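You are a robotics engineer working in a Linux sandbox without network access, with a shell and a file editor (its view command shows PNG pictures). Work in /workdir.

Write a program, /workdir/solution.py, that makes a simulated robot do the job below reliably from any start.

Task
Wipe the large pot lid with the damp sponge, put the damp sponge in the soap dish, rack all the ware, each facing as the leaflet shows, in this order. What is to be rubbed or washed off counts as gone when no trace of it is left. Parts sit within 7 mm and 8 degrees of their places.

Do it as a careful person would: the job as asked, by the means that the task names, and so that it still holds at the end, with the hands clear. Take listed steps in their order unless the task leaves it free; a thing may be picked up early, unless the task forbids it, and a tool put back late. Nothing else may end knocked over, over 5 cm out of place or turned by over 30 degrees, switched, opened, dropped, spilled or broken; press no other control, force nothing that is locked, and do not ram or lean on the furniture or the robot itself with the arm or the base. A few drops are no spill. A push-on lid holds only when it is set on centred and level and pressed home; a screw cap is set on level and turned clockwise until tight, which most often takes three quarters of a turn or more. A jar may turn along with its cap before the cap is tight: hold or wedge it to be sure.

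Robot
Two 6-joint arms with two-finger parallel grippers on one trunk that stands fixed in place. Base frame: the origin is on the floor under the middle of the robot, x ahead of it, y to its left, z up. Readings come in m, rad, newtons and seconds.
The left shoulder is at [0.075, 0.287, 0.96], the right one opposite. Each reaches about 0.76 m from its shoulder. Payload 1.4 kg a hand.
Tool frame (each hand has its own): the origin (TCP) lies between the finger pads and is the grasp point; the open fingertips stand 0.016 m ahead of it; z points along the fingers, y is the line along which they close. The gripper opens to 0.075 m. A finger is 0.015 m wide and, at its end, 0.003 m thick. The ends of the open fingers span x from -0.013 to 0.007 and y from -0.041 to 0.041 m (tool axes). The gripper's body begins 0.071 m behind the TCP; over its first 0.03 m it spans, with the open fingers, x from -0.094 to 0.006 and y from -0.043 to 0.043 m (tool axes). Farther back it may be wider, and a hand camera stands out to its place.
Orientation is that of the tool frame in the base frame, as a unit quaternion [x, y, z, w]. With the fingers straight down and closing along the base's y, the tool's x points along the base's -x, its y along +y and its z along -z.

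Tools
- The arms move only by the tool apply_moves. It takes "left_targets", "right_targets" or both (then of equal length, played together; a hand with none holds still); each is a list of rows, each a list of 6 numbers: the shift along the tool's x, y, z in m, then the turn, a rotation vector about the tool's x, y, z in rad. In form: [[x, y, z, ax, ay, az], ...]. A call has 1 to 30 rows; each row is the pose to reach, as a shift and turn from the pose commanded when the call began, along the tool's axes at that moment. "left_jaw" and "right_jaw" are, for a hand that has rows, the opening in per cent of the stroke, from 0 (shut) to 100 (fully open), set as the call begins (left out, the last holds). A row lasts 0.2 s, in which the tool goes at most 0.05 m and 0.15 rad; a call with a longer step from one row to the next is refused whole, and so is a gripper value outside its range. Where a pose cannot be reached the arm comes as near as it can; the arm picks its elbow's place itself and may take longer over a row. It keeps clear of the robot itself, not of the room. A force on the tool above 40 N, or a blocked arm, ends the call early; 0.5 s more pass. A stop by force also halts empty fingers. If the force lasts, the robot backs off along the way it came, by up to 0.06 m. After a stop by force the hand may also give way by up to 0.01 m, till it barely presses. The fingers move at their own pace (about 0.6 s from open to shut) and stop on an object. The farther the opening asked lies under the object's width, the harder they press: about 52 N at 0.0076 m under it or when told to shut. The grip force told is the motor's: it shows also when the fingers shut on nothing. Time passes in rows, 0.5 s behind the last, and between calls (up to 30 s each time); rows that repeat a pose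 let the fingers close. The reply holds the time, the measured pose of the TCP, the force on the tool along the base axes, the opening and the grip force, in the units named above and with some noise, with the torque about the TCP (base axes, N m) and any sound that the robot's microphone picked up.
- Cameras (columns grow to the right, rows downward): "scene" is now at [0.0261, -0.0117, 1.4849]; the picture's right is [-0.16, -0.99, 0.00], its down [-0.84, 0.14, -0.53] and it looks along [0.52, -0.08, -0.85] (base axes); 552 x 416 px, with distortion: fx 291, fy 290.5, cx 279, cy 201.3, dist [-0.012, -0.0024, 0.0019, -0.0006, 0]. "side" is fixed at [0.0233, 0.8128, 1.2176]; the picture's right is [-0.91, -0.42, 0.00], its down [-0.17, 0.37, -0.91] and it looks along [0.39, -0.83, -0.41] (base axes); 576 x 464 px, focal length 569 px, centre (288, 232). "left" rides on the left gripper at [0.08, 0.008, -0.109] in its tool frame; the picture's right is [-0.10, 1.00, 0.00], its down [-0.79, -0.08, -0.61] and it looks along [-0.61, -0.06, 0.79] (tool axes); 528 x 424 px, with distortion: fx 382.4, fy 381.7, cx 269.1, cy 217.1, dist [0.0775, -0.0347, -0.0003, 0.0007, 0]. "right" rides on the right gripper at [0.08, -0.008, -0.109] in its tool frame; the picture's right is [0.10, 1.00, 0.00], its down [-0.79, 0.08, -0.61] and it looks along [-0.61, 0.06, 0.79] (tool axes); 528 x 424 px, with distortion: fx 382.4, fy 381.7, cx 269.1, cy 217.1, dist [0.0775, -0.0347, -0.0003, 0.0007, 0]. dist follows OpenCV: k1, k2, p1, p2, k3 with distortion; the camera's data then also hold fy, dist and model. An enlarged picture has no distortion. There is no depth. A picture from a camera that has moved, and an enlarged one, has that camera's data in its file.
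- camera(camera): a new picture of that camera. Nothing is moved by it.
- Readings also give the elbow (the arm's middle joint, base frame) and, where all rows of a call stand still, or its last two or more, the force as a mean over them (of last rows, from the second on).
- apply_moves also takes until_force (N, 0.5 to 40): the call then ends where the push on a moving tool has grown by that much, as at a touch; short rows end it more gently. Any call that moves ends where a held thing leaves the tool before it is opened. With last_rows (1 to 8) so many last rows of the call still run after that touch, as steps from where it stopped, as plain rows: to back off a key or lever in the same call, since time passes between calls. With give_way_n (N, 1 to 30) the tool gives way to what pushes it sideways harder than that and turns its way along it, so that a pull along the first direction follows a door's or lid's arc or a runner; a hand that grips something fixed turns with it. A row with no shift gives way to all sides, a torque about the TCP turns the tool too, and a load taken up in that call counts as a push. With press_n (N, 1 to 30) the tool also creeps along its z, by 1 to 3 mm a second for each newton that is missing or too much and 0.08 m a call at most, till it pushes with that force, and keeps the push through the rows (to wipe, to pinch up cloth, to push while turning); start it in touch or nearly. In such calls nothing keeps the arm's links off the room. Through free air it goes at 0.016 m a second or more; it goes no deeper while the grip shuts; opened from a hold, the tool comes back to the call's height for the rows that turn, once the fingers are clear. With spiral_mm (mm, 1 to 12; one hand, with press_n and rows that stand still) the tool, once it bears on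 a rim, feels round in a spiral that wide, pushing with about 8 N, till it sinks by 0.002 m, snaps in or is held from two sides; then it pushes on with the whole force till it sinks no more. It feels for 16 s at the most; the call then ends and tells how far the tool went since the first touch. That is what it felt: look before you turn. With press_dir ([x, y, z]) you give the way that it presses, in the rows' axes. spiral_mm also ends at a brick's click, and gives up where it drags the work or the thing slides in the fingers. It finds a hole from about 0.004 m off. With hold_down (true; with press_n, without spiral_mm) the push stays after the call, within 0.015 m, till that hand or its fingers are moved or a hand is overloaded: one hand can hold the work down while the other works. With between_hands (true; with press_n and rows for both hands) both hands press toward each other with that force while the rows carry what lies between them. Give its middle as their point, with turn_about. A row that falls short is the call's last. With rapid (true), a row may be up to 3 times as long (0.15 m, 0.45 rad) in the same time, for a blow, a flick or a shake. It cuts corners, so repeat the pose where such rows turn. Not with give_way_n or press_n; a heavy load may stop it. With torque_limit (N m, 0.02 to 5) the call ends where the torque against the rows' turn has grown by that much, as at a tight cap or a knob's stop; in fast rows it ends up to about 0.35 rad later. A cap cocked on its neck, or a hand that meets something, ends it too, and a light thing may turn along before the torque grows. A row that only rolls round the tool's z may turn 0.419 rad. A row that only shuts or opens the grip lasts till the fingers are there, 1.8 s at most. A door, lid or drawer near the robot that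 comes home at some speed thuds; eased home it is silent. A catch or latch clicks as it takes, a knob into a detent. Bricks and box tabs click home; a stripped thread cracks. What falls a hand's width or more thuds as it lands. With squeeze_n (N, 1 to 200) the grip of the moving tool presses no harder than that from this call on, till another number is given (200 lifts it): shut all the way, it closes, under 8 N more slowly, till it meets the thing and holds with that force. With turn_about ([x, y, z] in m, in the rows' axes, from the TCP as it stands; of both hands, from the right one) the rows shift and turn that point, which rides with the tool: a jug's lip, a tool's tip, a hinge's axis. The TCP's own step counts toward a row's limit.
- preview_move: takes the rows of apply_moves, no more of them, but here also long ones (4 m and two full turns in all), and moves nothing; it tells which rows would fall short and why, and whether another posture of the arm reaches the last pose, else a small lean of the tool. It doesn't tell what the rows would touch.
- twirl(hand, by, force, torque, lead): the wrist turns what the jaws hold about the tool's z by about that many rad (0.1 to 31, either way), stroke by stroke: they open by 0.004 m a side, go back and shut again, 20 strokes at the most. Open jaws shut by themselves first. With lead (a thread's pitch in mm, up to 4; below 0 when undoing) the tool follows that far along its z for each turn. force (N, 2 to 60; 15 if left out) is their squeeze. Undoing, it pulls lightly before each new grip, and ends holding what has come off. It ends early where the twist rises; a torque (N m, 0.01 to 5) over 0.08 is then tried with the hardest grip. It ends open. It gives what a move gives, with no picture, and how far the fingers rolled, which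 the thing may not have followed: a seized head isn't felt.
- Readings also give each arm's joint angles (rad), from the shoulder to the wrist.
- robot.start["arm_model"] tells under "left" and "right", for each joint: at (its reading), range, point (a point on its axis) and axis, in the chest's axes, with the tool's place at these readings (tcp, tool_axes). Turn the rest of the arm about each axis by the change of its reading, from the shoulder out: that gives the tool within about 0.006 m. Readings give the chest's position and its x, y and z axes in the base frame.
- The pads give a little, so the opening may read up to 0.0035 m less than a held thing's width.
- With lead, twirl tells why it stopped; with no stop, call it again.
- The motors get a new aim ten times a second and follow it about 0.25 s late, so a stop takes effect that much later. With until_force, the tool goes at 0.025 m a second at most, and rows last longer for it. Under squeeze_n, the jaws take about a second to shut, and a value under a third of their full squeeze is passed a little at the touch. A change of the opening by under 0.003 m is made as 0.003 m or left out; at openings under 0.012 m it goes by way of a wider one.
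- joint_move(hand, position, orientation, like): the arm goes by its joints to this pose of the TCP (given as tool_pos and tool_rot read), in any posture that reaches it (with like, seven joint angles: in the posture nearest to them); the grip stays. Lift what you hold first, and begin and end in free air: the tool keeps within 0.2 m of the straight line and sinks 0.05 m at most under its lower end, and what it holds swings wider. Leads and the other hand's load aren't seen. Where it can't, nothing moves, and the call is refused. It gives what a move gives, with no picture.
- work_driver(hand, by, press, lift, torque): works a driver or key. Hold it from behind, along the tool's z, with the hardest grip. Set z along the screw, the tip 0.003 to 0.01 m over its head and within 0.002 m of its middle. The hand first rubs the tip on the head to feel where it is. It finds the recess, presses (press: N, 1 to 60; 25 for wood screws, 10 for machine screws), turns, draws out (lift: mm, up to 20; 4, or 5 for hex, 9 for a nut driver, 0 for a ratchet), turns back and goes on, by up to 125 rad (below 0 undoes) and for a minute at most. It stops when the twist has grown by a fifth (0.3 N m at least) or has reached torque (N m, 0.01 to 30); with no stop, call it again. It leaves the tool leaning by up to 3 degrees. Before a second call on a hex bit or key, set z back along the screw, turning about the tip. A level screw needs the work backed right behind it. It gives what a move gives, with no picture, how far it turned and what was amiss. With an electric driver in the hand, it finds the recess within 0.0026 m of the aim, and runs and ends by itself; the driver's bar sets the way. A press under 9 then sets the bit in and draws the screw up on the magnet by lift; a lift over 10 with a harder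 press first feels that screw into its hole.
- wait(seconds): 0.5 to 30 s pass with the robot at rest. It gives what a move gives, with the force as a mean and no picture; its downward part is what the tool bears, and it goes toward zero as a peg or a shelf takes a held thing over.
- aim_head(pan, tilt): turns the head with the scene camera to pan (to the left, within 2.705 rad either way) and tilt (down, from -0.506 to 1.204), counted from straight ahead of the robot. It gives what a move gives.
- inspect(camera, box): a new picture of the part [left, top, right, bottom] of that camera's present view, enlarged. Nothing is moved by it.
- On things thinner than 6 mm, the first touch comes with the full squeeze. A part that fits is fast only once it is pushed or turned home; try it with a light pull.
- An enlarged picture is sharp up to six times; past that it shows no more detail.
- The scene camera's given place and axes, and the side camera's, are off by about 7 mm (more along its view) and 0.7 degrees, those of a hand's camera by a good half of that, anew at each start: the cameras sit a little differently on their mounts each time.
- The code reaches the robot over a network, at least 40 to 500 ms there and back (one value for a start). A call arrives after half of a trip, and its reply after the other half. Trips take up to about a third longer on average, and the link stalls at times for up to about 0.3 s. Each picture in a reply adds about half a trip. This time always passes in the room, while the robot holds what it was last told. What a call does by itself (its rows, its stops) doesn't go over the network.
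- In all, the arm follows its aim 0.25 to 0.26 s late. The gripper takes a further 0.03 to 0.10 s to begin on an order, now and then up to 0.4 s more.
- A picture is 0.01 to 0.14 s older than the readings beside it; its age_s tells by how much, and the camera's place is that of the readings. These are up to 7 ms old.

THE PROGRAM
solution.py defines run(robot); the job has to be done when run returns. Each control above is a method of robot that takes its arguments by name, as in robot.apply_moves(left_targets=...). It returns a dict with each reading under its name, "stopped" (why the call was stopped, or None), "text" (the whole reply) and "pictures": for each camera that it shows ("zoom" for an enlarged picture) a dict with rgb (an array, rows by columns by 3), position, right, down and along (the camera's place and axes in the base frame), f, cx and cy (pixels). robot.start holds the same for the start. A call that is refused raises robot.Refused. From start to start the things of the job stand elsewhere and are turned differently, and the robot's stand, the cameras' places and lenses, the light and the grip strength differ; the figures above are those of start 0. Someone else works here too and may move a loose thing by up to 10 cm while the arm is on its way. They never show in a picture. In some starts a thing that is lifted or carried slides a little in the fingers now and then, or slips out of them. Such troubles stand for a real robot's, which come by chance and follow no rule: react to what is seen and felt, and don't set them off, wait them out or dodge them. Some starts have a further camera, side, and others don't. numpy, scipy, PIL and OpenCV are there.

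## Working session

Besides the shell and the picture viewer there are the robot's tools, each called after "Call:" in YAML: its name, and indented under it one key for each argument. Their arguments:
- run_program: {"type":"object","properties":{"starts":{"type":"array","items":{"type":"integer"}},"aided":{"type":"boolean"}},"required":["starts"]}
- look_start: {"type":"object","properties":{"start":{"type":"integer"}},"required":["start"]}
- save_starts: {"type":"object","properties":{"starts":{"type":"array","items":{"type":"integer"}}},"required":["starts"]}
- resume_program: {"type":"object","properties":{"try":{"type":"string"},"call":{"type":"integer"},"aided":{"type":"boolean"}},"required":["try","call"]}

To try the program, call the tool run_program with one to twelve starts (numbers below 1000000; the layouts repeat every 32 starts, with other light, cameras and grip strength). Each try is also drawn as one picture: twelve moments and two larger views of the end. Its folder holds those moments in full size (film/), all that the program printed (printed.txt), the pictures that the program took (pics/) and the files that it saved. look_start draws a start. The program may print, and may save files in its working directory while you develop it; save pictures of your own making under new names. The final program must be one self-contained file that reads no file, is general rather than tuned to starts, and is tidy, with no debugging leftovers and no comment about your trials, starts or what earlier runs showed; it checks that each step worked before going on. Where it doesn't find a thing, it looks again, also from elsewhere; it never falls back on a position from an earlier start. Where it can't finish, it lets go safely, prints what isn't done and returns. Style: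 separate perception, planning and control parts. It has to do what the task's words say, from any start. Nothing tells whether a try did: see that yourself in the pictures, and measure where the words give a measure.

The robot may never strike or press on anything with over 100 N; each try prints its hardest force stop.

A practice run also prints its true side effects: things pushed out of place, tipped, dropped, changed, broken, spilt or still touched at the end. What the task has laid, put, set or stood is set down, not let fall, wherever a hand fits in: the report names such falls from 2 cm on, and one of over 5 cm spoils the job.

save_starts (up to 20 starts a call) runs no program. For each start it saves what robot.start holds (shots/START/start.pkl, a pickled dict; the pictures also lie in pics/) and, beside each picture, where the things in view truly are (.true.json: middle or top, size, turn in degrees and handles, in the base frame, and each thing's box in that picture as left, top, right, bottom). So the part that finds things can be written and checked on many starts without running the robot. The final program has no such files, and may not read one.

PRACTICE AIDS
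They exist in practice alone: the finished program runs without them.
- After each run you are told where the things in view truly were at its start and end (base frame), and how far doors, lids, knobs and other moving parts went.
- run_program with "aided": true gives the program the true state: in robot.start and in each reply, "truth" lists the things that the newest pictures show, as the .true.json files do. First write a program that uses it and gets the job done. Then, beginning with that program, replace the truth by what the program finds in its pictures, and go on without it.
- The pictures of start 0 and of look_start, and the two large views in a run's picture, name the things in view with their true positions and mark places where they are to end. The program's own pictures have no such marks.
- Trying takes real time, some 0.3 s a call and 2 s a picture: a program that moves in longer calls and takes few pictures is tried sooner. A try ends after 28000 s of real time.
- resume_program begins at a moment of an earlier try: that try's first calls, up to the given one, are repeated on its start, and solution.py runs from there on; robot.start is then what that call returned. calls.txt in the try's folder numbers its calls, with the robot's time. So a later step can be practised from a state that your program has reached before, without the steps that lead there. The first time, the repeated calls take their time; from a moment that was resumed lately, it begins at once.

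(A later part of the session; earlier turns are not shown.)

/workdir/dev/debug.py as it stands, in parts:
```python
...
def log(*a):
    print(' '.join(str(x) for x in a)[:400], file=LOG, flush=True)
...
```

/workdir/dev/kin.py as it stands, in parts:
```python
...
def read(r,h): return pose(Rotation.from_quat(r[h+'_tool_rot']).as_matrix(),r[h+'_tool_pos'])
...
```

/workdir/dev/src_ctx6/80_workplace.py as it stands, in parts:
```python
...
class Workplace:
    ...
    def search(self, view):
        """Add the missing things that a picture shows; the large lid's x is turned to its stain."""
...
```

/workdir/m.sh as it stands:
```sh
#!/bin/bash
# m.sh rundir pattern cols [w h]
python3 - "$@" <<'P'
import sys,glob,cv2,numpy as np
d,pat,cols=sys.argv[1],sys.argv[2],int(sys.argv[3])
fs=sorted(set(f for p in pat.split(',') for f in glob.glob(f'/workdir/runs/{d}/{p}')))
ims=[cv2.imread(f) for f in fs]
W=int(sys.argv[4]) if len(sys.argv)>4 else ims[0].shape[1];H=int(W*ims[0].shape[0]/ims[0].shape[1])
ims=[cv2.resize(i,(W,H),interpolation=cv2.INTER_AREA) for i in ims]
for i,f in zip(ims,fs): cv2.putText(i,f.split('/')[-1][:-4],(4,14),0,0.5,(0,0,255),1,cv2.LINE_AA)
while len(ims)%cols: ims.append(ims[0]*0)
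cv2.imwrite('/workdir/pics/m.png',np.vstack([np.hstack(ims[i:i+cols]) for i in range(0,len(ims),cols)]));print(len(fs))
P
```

View /workdir/pics/m.png

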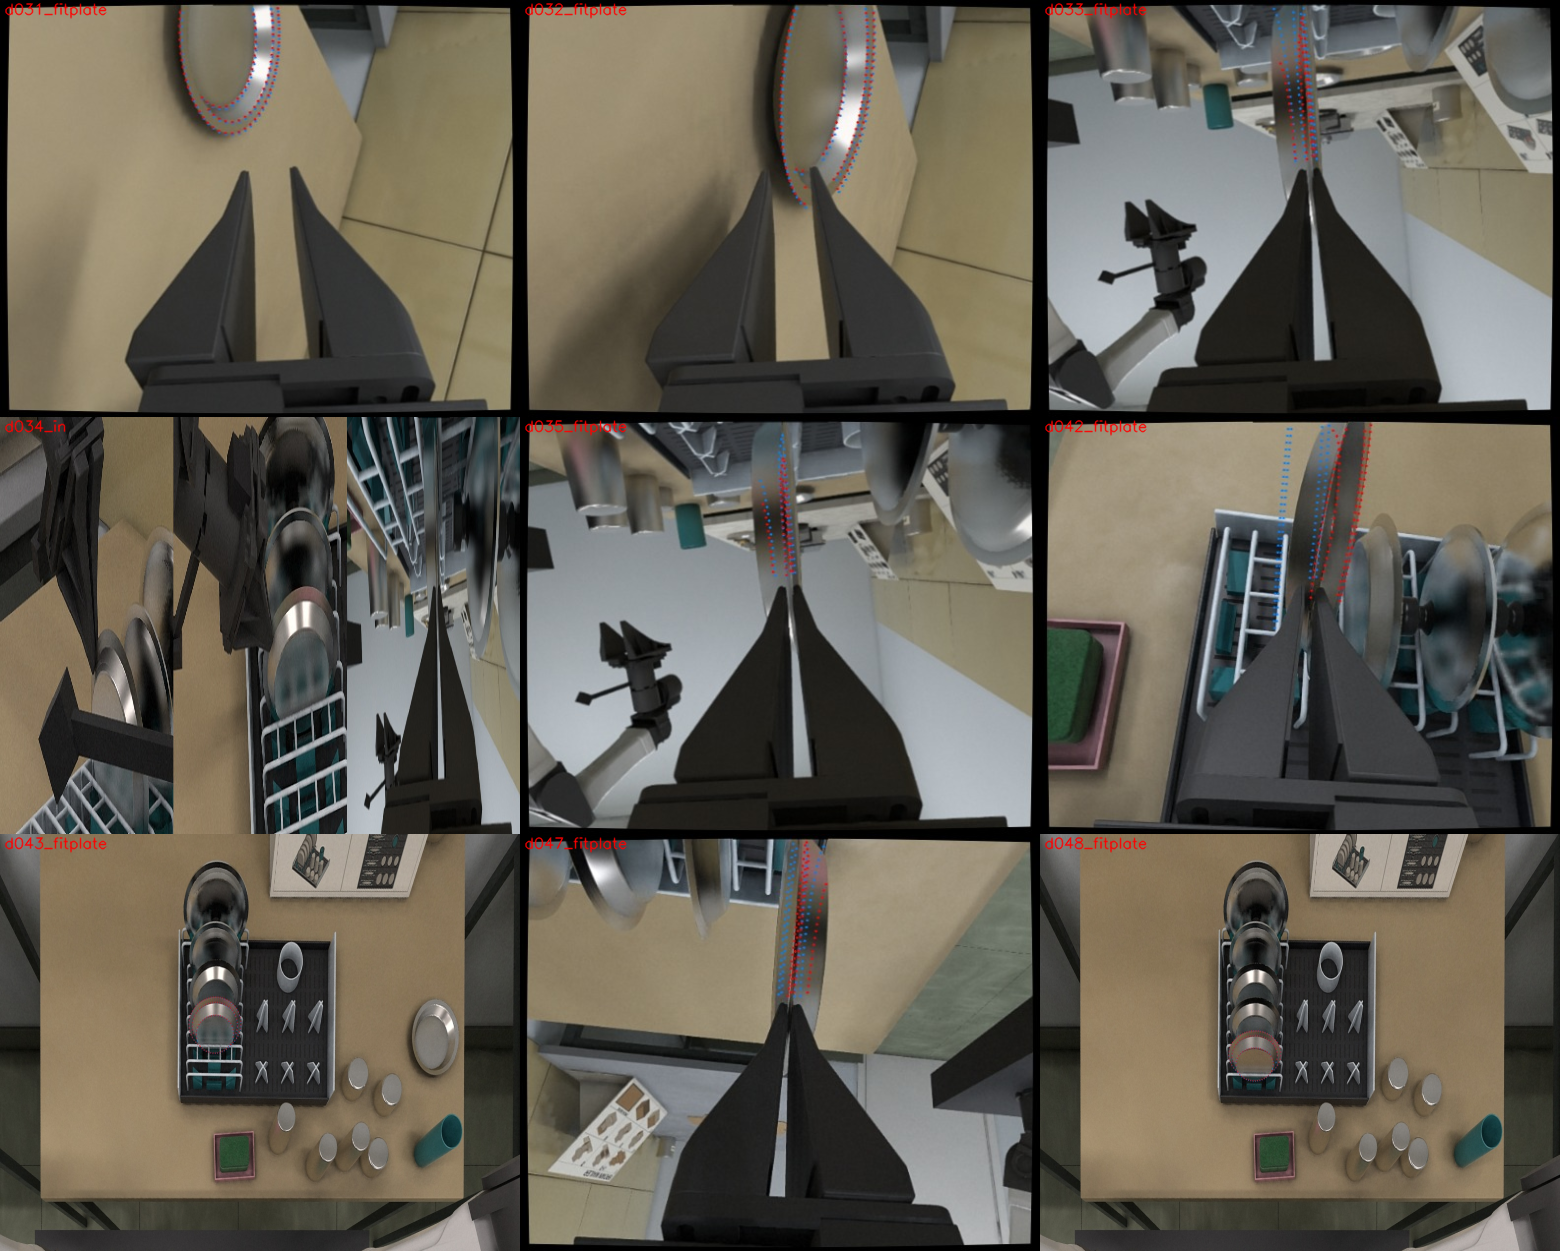

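```bash
cd /workdir && for s in 2 10 7; do echo "== $s"; grep -n -i -B5 -A1 "left the\|leaves\|no longer\|slip" runs/034_start$s/log.txt | cut -c1-230 | head -40; done
```

```text
== 2
376-MOVE right cutlery cup [ 400.4 -603.8    0. ] to [ 716.7 -100.9   15.3] merit 1.82 lean 50 t 1604 c1176 w3099 p92
377-   fit cutlery cup 0.94 [-7.7  3.8  6.7 -8.  21.9  0. ] d136
378-   fit cutlery cup 0.89 [-0.4 -0.3 -1.  -2.5  0.2 -0. ] d137
379-  shut cutlery cup open 57.0 F [-0.2 -0.2  0. ] miss [ 0.9 -2.1  0.2 -8.9 -0.8 -6.8] [] t 1622 c1186 w3108 p92
380-  lifted cutlery cup open 57.0 F [ 0.1 -0.2 -1.4] miss [-1.5  0.2 -0.5  5.3  9.3 -9.3] [] t 1626 c1189 w3111 p92
381:  call 1190 apply_moves t 1630.6 stopped in row 15 (right hand): the held thing left the tool; the commanded pose is now the measured one ['stopped in row 15 (right hand): the held thing left the tool; the commanded pose is no
382-TROUBLE the right arm was stopped on its way t 1631 c1190 w3116 p92 <lambda>>rack_one>carry>put>go>travel
== 10
266-MOVE right cutlery cup [ 462.2 -571.7   -0. ] to [ 694.7 -194.7   15.3] merit 2.61 lean 50 t 1273 c847 w2821 p159
267-   fit cutlery cup 0.94 [-7.2  0.5  3.4 -2.8 22.7  0. ] d089
268-   fit cutlery cup 0.90 [ 1.  -0.2 -0.   0.9  0.2 -0. ] d090
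269-  shut cutlery cup open 56.6 F [-1.1  0.3  0.9] miss [-1.1  0.7 -1.4  0.8  7.6  3.5] [] t 1297 c861 w2833 p159
270-  lifted cutlery cup open 56.3 F [ 0.3  0.8 -1.5] miss [-2.2  0.3  0.8 -0.2  7.9  1.5] [] t 1300 c864 w2838 p159
271:  call 865 apply_moves t 1304.1 stopped in row 12 (right hand): the held thing left the tool; the commanded pose is now the measured one ['stopped in row 12 (right hand): the held thing left the tool; the commanded pose is now
272-TROUBLE the right arm was stopped on its way t 1304 c865 w2841 p160 <lambda>>rack_one>carry>put>go>travel
== 7
78-MOVE left large lid [370.5 298.2   0. ] to [717.6 111.2 104. ] merit 2.96 lean 39 t 479 c301 w1772 p22
79-   fit large lid 0.81 [-0.7  1.   0.5 -4.6 -4.7 -0. ] d026
80-   fit large lid 0.85 [ 1.3  1.   0.8  0.4 -2.3 -0. ] d027
81-  shut large lid open 29.3 F [-0.2  0.7  0.1] miss [-0.  -0.5  0.9 -3.8 -4.6 -5.5] [] t 502 c313 w1786 p22
82-  lifted large lid open 29.0 F [ 0.   0.9 -3.1] miss [-1.6 -1.6 -0.8 -3.7 -3.9 -4.9] [] t 506 c316 w1791 p22
83:  call 317 apply_moves t 508.5 stopped in row 5 (left hand): the held thing left the tool; the commanded pose is now the measured one ['stopped in row 5 (left hand): the held thing left the tool; the commanded pose is now the m
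84-TROUBLE the left arm was stopped on its way t 508 c317 w1793 p23 <lambda>>rack_one>carry>put>go>travel
--
226-SAVED c751 call 751 t 1068.4 wall 2494
227-MOVE left small lid [397.1 390.4  -0. ] to [656.7 113.5  89. ] merit 2.31 lean 39 t 1068 c751 w2494 p121
228-   fit small lid 0.81 [-0.7  0.6  1.  -6.6 -8.  -0. ] d080
229-   fit small lid 0.85 [ 0.3  2.1  0.2  2.7  0.5 -0. ] d081
230-  shut small lid open 29.0 F [ 0.1 -1.2  0. ] miss [ 2.   0.3  2.  -3.4 -6.4 -1.8] [] t 1092 c764 w2509 p122
231:  call 766 apply_moves t 1095.3 stopped in row 7 (left hand): the held thing left the tool; the commanded pose is now the measured one ['stopped in row 7 (left hand): the held thing left the tool; the commanded pose is now the
232-  lifted small lid open 0.0 F [-0.5 -0.1 -0.1] miss [ 0.2  0.2  7.1 -1.7 -6.  -1.7] [] t 1096 c767 w2514 p122
--
236-SAVED c790 call 790 t 1106.1 wall 2535
237-MOVE left small lid [390.7 389.6  -0. ] to [656.7 113.5  89. ] merit 2.31 lean 39 t 1106 c790 w2536 p124
238-   fit small lid 0.80 [-0.7  0.9  1.6 -6.  -8.2 -0. ] d084
239-   fit small lid 0.84 [ 0.9  2.8  0.   5.3 -4.  -0. ] d085
240-  shut small lid open 29.0 F [-0.6  0.1 -0.2] miss [ 0.8 -0.3 -0.5 -1.1  0.6  0.4] [] t 1130 c803 w2551 p125
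241:  call 805 apply_moves t 1132.5 stopped in row 6 (left hand): the held thing left the tool; the commanded pose is now the measured one ['stopped in row 6 (left hand): the held thing left the tool; the commanded pose is now the
242-  lifted small lid open 0.0 F [0.1 1.1 0.7] miss [ -0.5  -0.7   4.  -13.5  10.6   3.9] [] t 1134 c806 w2554 p125
```

```bash
cd /workdir && for s in 0 1 2 3 4 5 6 7 8 9 10 11; do echo "== $s"; grep -A1 -E "hover (tumbler|bowl|cutlery|large|small)" runs/034_start$s/log.txt | grep fit | sed -e 's/  */ /g' -e 's/ fit //' -e 's/ d[0-9]*$//' | awk '{printf "%s | ", $0} END {print ""}' | cut -c1-900; done
```

```text
== 0
large lid 0.90 [ 1.7 -0.1 -0. -7.8 -7.6 -1.3] | large lid 0.76 [ -1.1 0. 0.1 3.9 -18.2 -0.1] | small lid 0.59 [-2. -0. -2.7 1.3 2.1 -1.6] | small lid 0.84 [ 0.3 -0.2 -0.1 10.7 -20.1 1.9] | 
== 1
large lid 0.65 [-1.8 0.1 0.8 2.1 10. -0.9] | large lid 0.73 [ 1.5 -0.3 1.4 -1.2 -6. -1.2] | small lid 0.60 [ -0.5 0.4 -1.2 -3.7 -15.5 -0. ] | small lid 0.79 [ 1.5 0. -0.5 -16.4 -1.8 -2.9] | tumbler 0.86 [-2.8 -0.1 1.4 -0.2 6.2 -0.3] | tumbler 0.76 [ 1.1 -0.4 0.8 1.5 -5.2 -0.5] | tumbler 0.83 [ 0.8 -0.1 0.5 0.3 3.3 -0.1] | bowl 0.72 [ 0.1 -0.4 -4.3 0.5 -16.1 -0. ] | bowl 0.69 [ 7.7 -0.5 0.8 5.7 200.1 -1.1] | cutlery cup 0.93 [-0.9 -0.4 1.8 5.7 -7.6 -2.4] | cutlery cup 0.91 [ 6. 0.5 -12.9 -5. 174.7 2.9] | cutlery cup 0.76 [ 0.5 0.3 -1. -5.1 13.1 3.9] | cutlery cup 0.81 [ 4.4 0.4 -19.6 -3.6 245.5 4.9] | bowl 0.75 [ 1.9 0.1 0.5 -13.1 -46.5 1.4] | 
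== 2
large lid 0.89 [ -0.7 0.2 0.6 -16.4 -6.7 -2.6] | large lid 0.81 [ -0.9 0.2 0.3 24.4 -33.5 4.6] | small lid 0.59 [ -5.2 0.2 -0.6 -1. -23.4 0.5] | small lid 0.80 [ 1. -0.2 -0.8 -13.8 -8.8 -4.2] | tumbler 0.81 [ 9.2 0.7 -21.4 -28.3 124.9 8.8] | tumbler 0.71 [-0.7 0.3 1. -7.1 1. 2.2] | tumbler 0.79 [ 7.5 0. -0.5 -4.6 151.8 1.1] | bowl 0.77 [ 2. -0.1 -4.4 -21.8 -27.3 3.2] | bowl 0.71 [ 7.7 -0.1 -0.4 -8.2 196.5 1.6] | bowl 0.69 [ -0.8 0. 0. 13.4 -27.2 -1.6] | 
== 3
large lid 0.87 [ 0.6 0.1 0.2 -14.1 -8.3 -2.2] | 
== 4
large lid 0.77 [ -0.5 -0.4 1.5 3. -13.9 0.5] | small lid 0.80 [ 1.2 -0.2 -2.1 -8.8 -7.7 -2.8] | tumbler 0.71 [ 3.4 -0.5 -2.3 -2. 35.8 0.4] | tumbler 0.61 [ 1.4 -0.6 0.8 12.4 34.6 -1.1] | tumbler 0.69 [ 1.1 -0.7 -2.1 7.4 3.7 0.1] | bowl 0.63 [ 2.2 -1. -2.7 4.8 6.4 -0.3] | bowl 0.70 [ 6.9 -0.9 2.1 -5.7 189.5 1.3] | bowl 0.76 [ 5.9 -0.9 -2. -0.9 -7.5 0.1] | cutlery cup 0.87 [ -1.6 -0.4 4.1 0.2 -15.3 -0.1] | 
== 5
large lid 0.88 [-0.8 0. 0.2 -1.9 -8.6 -0.5] | large lid 0.77 [ -0.4 0.2 0.7 2.4 -10.2 -0.4] | small lid 0.58 [ 0. 0.2 2.1 2.9 12.2 -0.5] | small lid 0.79 [ -0.8 0.2 -0.5 -18.8 -25.7 -2.3] | tumbler 0.77 [ 0.7 -0.1 -2.2 -4.9 27.9 1. ] | tumbler 0.65 [ 5.5 -0.3 -1.2 3.6 170. -0.8] | tumbler 0.68 [ 2.4 -0.5 -1.2 3.5 33.4 -0.6] | bowl 0.69 [ 5.2 -0.7 -5.1 -1.7 17.4 0.8] | bowl 0.72 [ 7.5 -1.3 4.3 -3. 220.7 0.7] | bowl 0.69 [ 4.3 -0.5 -3.7 -6.2 -11.6 0.3] | cutlery cup 0.87 [ -3.2 -0.6 1.6 5.8 -16.5 -1.7] | cutlery cup 0.87 [ 14.7 0.5 -23.3 -8.8 324.4 3.7] | cutlery cup 0.88 [-0.1 -0.2 0.1 2.2 1.3 -1.4] | cutlery cup 0.94 [ 1.9 -0.5 1.6 0.7 11.2 -0.2] | 
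== 6
large lid 0.91 [ 0.9 -0.1 -0.2 -3.8 -7.2 -1. ] | large lid 0.79 [ 0.8 0.1 -1.5 -8.9 -9.4 -2.3] | small lid 0.81 [ -1.1 0.7 1.4 -4.4 -22. -0.6] | tumbler 0.82 [ 0.3 0. 0.6 -0.3 72.3 0.7] | tumbler 0.81 [ 0.3 -0.1 1.1 -2.4 27.7 0.6] | tumbler 0.78 [ 19.4 0. -27.7 -11. 149.7 5.4] | bowl 0.69 [ 4.3 -0.2 3.2 -2. 196.4 0.3] | bowl 0.71 [ 1.4 -0.4 0.9 3.9 -31.9 -0.7] | bowl 0.73 [ 4.1 -0.9 -3.1 5.4 -3.2 -0.4] | 
== 7
large lid 0.89 [ 0.6 -0.2 -1.5 -3.7 -8.3 -1.2] | large lid 0.74 [-0.2 -0.4 -0.6 4.1 -5.8 0. ] | tumbler 0.72 [ 5.6 0.8 1.3 -1.9 128.6 0.5] | tumbler 0.69 [ 2.2 0. 6.4 -4.7 131.5 0.9] | tumbler 0.72 [ 2.2 -0.5 -2.5 -3.1 36. -0.8] | bowl 0.69 [ 2.6 -0.8 -4.7 -1.4 5.9 0. ] | bowl 0.72 [ 3.7 -0.2 3.7 -9.1 163.5 2.2] | bowl 0.74 [ 5. -0.5 -2.4 4.2 -10.7 -0.9] | cutlery cup 0.88 [ -8.8 -0.1 2.1 -3.9 -73.6 1.2] | cutlery cup 0.89 [ 12. -0.6 -7.5 6.3 171.9 -1.6] | small lid 0.51 [-0.3 -0.1 -0.9 -2.5 -3.1 -0.1] | small lid 0.76 [ -2. -0.4 -1. 10.1 -10.2 2.3] | 
== 8
large lid 0.89 [ 0.7 0.2 -0.1 -9.4 -4.9 -1.4] | large lid 0.76 [ 1.1 0.4 0.2 -2.4 -9.8 0.2] | small lid 0.79 [ 1.4 0.5 0.6 0.7 -3.7 1.2] | tumbler 0.76 [ 6.3 -1.1 2.2 -0.8 149. -0. ] | tumbler 0.64 [ 2.2 -0.3 -2.5 -7.9 27.5 0.6] | tumbler 0.68 [ 2.8 -1. -0.3 5.5 37.2 -0.8] | bowl 0.69 [ 2.6 -0.8 -4.3 0.2 0.6 -0.2] | bowl 0.69 [ 2.8 -0.7 0.2 5.5 -36.1 -1. ] | bowl 0.73 [ 5.3 -0.6 -5.3 -16. -1.9 1.6] | cutlery cup 0.85 [ 0.7 -0.1 1.3 -5.6 -5. 1.1] | cutlery cup 0.87 [ 5.2 0.2 -4.8 -10.4 236.8 2. ] | cutlery cup 0.93 [ 15.4 -0. -21.5 9.3 185.8 -3.5] | 
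== 9
large lid 0.90 [ 0.2 -0.2 -0.9 -6.8 -8.3 -1.3] | large lid 0.78 [ 1.8 -0.1 -0.3 -15.3 0.4 -3.2] | small lid 0.51 [-0.8 0.3 -0.9 -2.9 3.7 0.2] | small lid 0.78 [ 2. -0. 0.7 -2.5 -4.9 -0.7] | tumbler 0.60 [ 5.5 -0.4 -1.3 2. 47.3 -0.3] | tumbler 0.73 [-0.4 -0.4 -0.6 7.8 -1.5 -0.5] | tumbler 0.72 [ 0.7 -0.6 -1.5 9. 4.5 -0.6] | bowl 0.74 [ 4.3 -0.5 -2.4 -1. -7.8 0.1] | bowl 0.70 [ 5.4 -0.3 4.5 -9.6 192. 2.1] | bowl 0.64 [ -0.2 -0.4 -0.3 -7.7 -13. 0.2] | cutlery cup 0.91 [ -7.2 -0.1 4.8 3.4 -28.1 -0.8] | 
== 10
large lid 0.88 [ -1.3 -0.2 -1.3 -5. -11.6 0.2] | large lid 0.75 [ 0.2 0.1 -0.6 -4.1 -14.5 -0.8] | small lid 0.54 [ 5.3 0.1 -3.8 -5.9 4.4 1.7] | small lid 0.78 [ -1.6 -0.2 -1. 3.2 -21.1 0.7] | tumbler 0.60 [ 0.5 -0.5 -0.3 2. -8.6 -1.2] | tumbler 0.74 [ 4.7 -0.7 1.2 7.9 44.9 -1.3] | tumbler 0.71 [ -4.1 -0.3 -0.8 -18.5 1. 3. ] | bowl 0.71 [ 3.1 -0.6 -4.1 -0.8 3.6 0.1] | bowl 0.74 [ 0.7 0. -0.9 -5.2 -47.1 0.6] | bowl 0.75 [ 2.4 -0.5 -1.2 8. -22.2 -1.2] | 
== 11
large lid 0.89 [-0.6 0.4 0.5 -6.6 -5.2 -0.8] | large lid 0.81 [ -0.3 0.4 0.3 1.7 -16.4 2. ] | small lid 0.56 [ 0.2 0.5 -0. -3.4 -3.3 -0.5] | small lid 0.71 [ 1.9 0.5 -0.3 -18.7 0. -4.3] | tumbler 0.81 [ 5.2 0.1 -2.1 -23.4 32. 7.1] | tumbler 0.75 [-2. -0. 6.1 2.1 34.2 -1.1] | tumbler 0.79 [ 4.6 0.2 1. -2.4 144.3 0.5] | bowl 0.76 [ 2.9 -0.3 -2.4 -3.7 -14.2 0.7] | bowl 0.63 [ 9.2 -0.2 5.7 7.9 188.1 -1.5] | bowl 0.77 [ 5.1 -0.4 -4.9 9.9 -9.4 -0.9] | cutlery cup 0.84 [-1. -0.5 0.4 4.3 0.3 -1.2] | cutlery cup 0.93 [ 12.3 -0.7 -19.9 8.5 287.8 -3.2] | cutlery cup 0.92 [ 4.1 -0.4 -12.2 3.9 161.3 -3.5] | cutlery cup 0.90 [-2.2 -0.6 0.4 6.3 -6.2 -1.8] | cutlery cup 0.92 [ 9.3 -0.7 -12.6 10. 203.5 -3.3] | cutlery cup 0.88 [ 6.5 -0.3 -14.8 2.3 201.9 -1.3] | cutlery cup 0.81 [-0.5 -0.5 2.1 3.4 -4.3 -1. ] | cutlery cup 0.91 [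 13.2 -1. -22.8 11.6 320.9 -5.2] | cutlery cup 0.92 [ 4.5 -0.4 -13.1 7.9 174.3
```

```bash
cd /workdir && mkdir -p runs/tmp && rm -f runs/tmp/* && for s in 1 2 4 5 6 7 9 11; do grep -A1 -E "hover (tumbler|bowl)" runs/034_start$s/log.txt | grep fit | awk -v s=$s '{gsub(/[\[\]]/," "); if ($8>120) print s,$NF,$2,$8}'; done | while read s d k a; do cp runs/034_start$s/${d}_*.jpg runs/tmp/s${s}_${d}_${a}.jpg; done; ./m.sh tmp '*.jpg' 4 400
```

```text
15
```

View /workdir/pics/m.png

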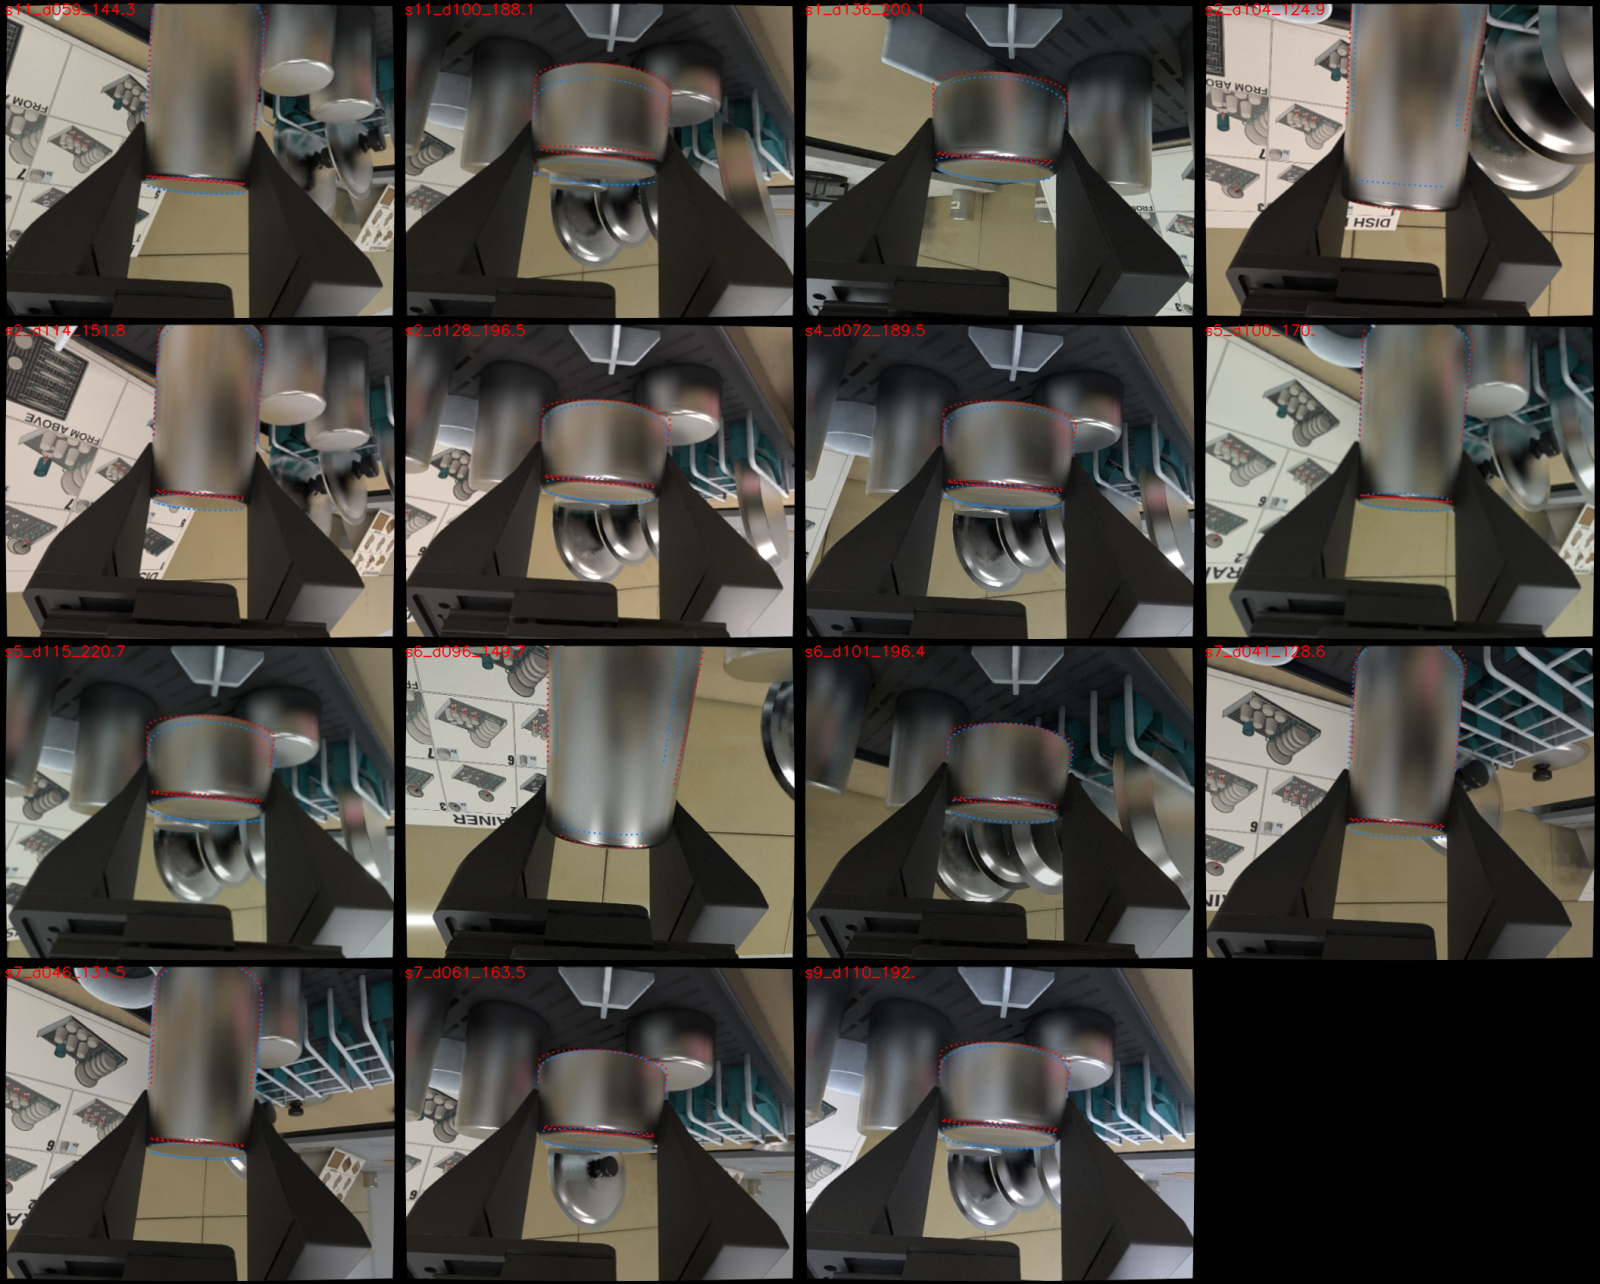

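```bash
cd /workdir && for k in tumbler bowl "cutlery cup"; do echo $k; grep -h "shut $k" runs/034_start*/log.txt | sed 's/.*open \([0-9.]*\).*/\1/' | sort -n | tr '\n' ' '; echo; done; grep -h -B8 -A8 -E "d104$" runs/034_start2/log.txt | cut -c1-150; grep -h -B8 -A6 -E "d096$" runs/034_start6/log.txt | cut -c1-150; cat dev/dry.py | head -60
```

```text
tumbler
47.4 49.0 50.3 50.5 50.5 50.7 50.7 50.7 50.7 50.8 50.8 50.8 50.8 50.9 50.9 50.9 51.0 51.1 51.2 51.3 51.3 51.5 51.5 51.5 51.6 51.7 51.7 51.8 51.8 52.1 
bowl
60.8 60.8 60.8 61.1 61.2 61.5 61.5 61.6 61.7 61.7 61.8 61.8 61.8 62.0 62.1 62.1 62.1 62.2 62.2 62.2 62.3 62.4 62.4 62.4 62.5 62.7 62.7 62.7 63.0 63.2 
cutlery cup
56.2 56.6 56.6 56.6 56.7 56.8 57.0 57.1 57.2 57.3 57.3 57.3 57.3 
   at sponge [417.1  23.4   0. ] -89
SAVED c901 call 901 t 1288.0 wall 2796
MOVE right tumbler [416.  -86.5  -0. ] to [623.  -25.5  16.3] merit 2.61 lean 50 t 1288 c901 w2797 p75
   fit tumbler 0.72 [ 12.8 -14.3  -1.7 -12.1   0.6   0. ] d102
   fit tumbler 0.63 [ 0.1  0.2 -0.8 -1.6  0.5 -0. ] d103
  shut tumbler open 49.0 F [-0.4 -0.2  0.1] miss [-0.6 -1.7 -1.6 -3.1  5.2 -5.4] [] t 1313 c914 w2811 p76
  lifted tumbler open 48.6 F [-0.4  0.3 -1.4] miss [-3.5 -2.4 -3.4 -6.9 14.8 -2.4] [] t 1317 c917 w2815 p76
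  hover tumbler open 48.6 F [0.5 0.4 0. ] miss [-3.1  0.3  0.1  2.8 13.3 -0.8] [] t 1322 c918 w2820 p76
   fit tumbler 0.81 [  9.2   0.7 -21.4 -28.3 124.9   8.8] d104
   sighted
  in tumbler open 48.6 F [-1.1 -1.2  0.7] miss [ 1.2 -1.4  4.7 -6.6  2.8 -1.6] ['5.1'] t 1331 c925 w2831 p76
  out tumbler open 60.4 F [ 1.9  0.5 -0.6] miss [ 4.8  1.2  5.1  8.5 -6.1  1.6] [] t 1334 c927 w2833 p76
   fit tumbler 0.80 [  0.3   2.4   1.8  21.8 -27.8   3.9] d105
survey seated 14  d106 t 1342 c944 w2845 p77
   at soap dish [424.9  26.1  -0. ] 1
SAVED c944 call 944 t 1341.7 wall 2845
MOVE right tumbler [ 421.4 -184.9    0. ] to [ 624.5 -102.7   16.3] merit 2.61 lean 50 t 1342 c944 w2846 p78
survey seated 14  d093 t 1260 c772 w2800 p64
SAVED c772 call 772 t 1260.4 wall 2800
MOVE right tumbler [ 425.6 -139.9   -0. ] to [675.3 -49.2  16.3] merit 2.23 lean 60 t 1260 c772 w2800 p65
   fit tumbler 0.64 [ 14.7 -17.8   1.   -3.2   3.8   0. ] d094
   fit tumbler 0.60 [ 4.7  2.9  4.3 -3.   3.9  0. ] d095
  shut tumbler open 47.4 F [-0.9  2.   5.1] miss [ 1.5  0.3  0.3  1.2 -7.4  5.6] [] t 1282 c782 w2812 p65
  lifted tumbler open 47.1 F [-0.1 -0.2 -0.8] miss [-1.9 -1.7 -2.3 -7.4 11.6  6.9] [] t 1286 c785 w2817 p65
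  hover tumbler open 47.1 F [-0.2  0.   0.1] miss [-1.6 -1.2 -0.9 -4.   9.6 -2.6] [] t 1291 c786 w2821 p65
   fit tumbler 0.78 [ 19.4   0.  -27.7 -11.  149.7   5.4] d096
   sighted
  in tumbler open 47.1 F [-1.8 -0.6  1.7] miss [ 1.1 -0.5  2.8  3.6 -1.8  0.7] ['3.1'] t 1300 c793 w2832 p65
  out tumbler open 61.1 F [ 1.6  0.5 -0.7] miss [  2.9   1.9   2.6   9.7 -10.8   2.9] [] t 1304 c795 w2835 p65
   fit tumbler 0.69 [  0.2   0.8   3.   -8.2 -23.1   5.5] d097
survey seated 14  d098 t 1312 c805 w2845 p67
SAVED c805 call 805 t 1312.4 wall 2845
# dry run of the planning for whole layouts
from off import *
def ap(m,o):
    if m is None: o.append('NONE');raise Trouble('none')
    o.append('%s%s:%s%.1f'%(m.thing.kind.name.replace('large ','L').replace('small ','S')[:4],'' if m.seat.racked else '>',m.hand[0],m.merit))
    m.thing.at=m.seat.at;m.thing.seat=m.seat if m.seat.racked else None
mode=sys.argv[1]
for s in [int(x) for x in sys.argv[2:]] or range(32):
    w=world(s);site=w.site;o=[];t0=time.time()
    lid,sp,dish=site.the(LARGE_LID),site.the(SPONGE),site.the(DISH)
    try:
        plan=plan_wipe(site);o.append('W%.1f@%d,%d/%d/%d'%(plan.merit,*(100*plan.at[:2,3]),np.degrees(heading(plan.at)),lean_of(plan.hold)))
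        if covers(plan.at,sp): ap(move_aside(site,sp,plan),o)
        if norm(gap(plan.at,lid.at)[:2])>0.001: ap(direct_move(site,lid,seat_on_table(LARGE_LID,plan.at)),o)
        m=grip_for_wiping(site,sp,plan)
        if m is None or m.merit<GOOD:
            for x in plan_moves(site,[sp],seat_on_dome(lid,heading(plan.at))) or [None]: ap(x,o)
            m=grip_for_wiping(site,sp,plan)
        o.append('grip%.1f'%(m.merit if m else -9))
        d=ways_to_seat(site.planner(plan.wiper,(sp,)),seat_in_dish(dish),plan.hold[None])[0][0]
        if d<GOOD:
            sp.at=seat_on_dome(lid,heading(plan.at)).at;o.append('rest')
            for x in plan_moves(site,[sp],seat_in_dish(dish)) or [None]: ap(x,o)
        else: o.append('dish%.1f'%d)
    except Trouble as e: o.append('!!'+str(e))
    sp.at=seat_in_dish(dish).at;o.append('(%.0fs)'%(time.time()-t0))
    if mode=='all':
        for _ in range(30):
            moves=next_moves(site,w.open_seats())
            if not moves: break
            ap(moves[0],o)
        o.append('LEFT %s'%[x.kind.name for x in w.open_seats()] if w.open_seats() else 'ok')
    print(s,' '.join(o),'%.0fs'%(time.time()-t0),flush=True)
```

```bash
cd /workdir && rm -f runs/tmp/* && for d in d102 d103; do cp runs/034_start2/${d}_*.jpg runs/tmp/s2_$d.jpg; done; for d in d094 d095; do cp runs/034_start6/${d}_*.jpg runs/tmp/s6_$d.jpg; done; ./m.sh tmp '*.jpg' 4 400; python3 - <<'P'
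import glob,re,numpy as np
R={}
for f in glob.glob('/workdir/runs/034_start*/log.txt'):
    L=open(f).read().split('\n')
    for i,l in enumerate(L):
        m=re.match(r'MOVE \w+ ([a-z ]+) \[.*lean (\d+)',l)
        if m and L[i+1].startswith('   fit'):
            v=[float(x) for x in re.search(r'\[(.*)\]',L[i+1]).group(1).split()]
            R.setdefault((m.group(1),int(m.group(2))),[]).append('%.0f'%np.hypot(v[0],v[1]))
for k in sorted(R): print(k,' '.join(R[k]))
P
```

```text
4
('bowl', 20) 3 2 2 1 1 1 4 4 4 3 3 2 3 2
('bowl', 30) 5 4 4 3 4
('bowl', 40) 1 9 3 6 7 4 6 4 5 7 1 4
('cutlery cup', 30) 2 0
('cutlery cup', 40) 4
('cutlery cup', 50) 9 22 5 10 8 9 11 13 9 7 21 23 23 25
('cutlery cup', 60) 8
('large lid', 0) 2
('large lid', 35) 1 2 2 2 1 1 1 1 2 0 3
('large lid', 39) 1 2 1 2 1 3 2 1 1 2 4 3 2
('plate', 60) 3
('plate', 63) 2 2 1 4 3 2 1 2 2 2 2 2 2 3 3 3 1 3 2 2 2 1 2 2 3 2 1 2 2 3 4 1 1 1 2 4 3 6 3 3 1 1 2 4 3 0 3 4 3 5 2 11 30 32 31 3 2 2
('small lid', 35) 2 2
('small lid', 39) 2 1 2 1 1 2 2 1 1 2 2 1 2
('small lid', 45) 1 1
('small lid', 52) 6 7
('small lid', 58) 9 9 8 6
('sponge', 0) 3 4 0 1 2 6 2 11 2 7 3 1 1
('sponge', 10) 3 1 4 4 2
('sponge', 20) 5
('tumbler', 20) 3 1 2 3 3
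('tumbler', 30) 3 6 4 7 5 5 6 5
('tumbler', 40) 5 1 6 6 5 7 5
('tumbler', 50) 19 7 7 3 4 8 8 6
('tumbler', 60) 23 8
```

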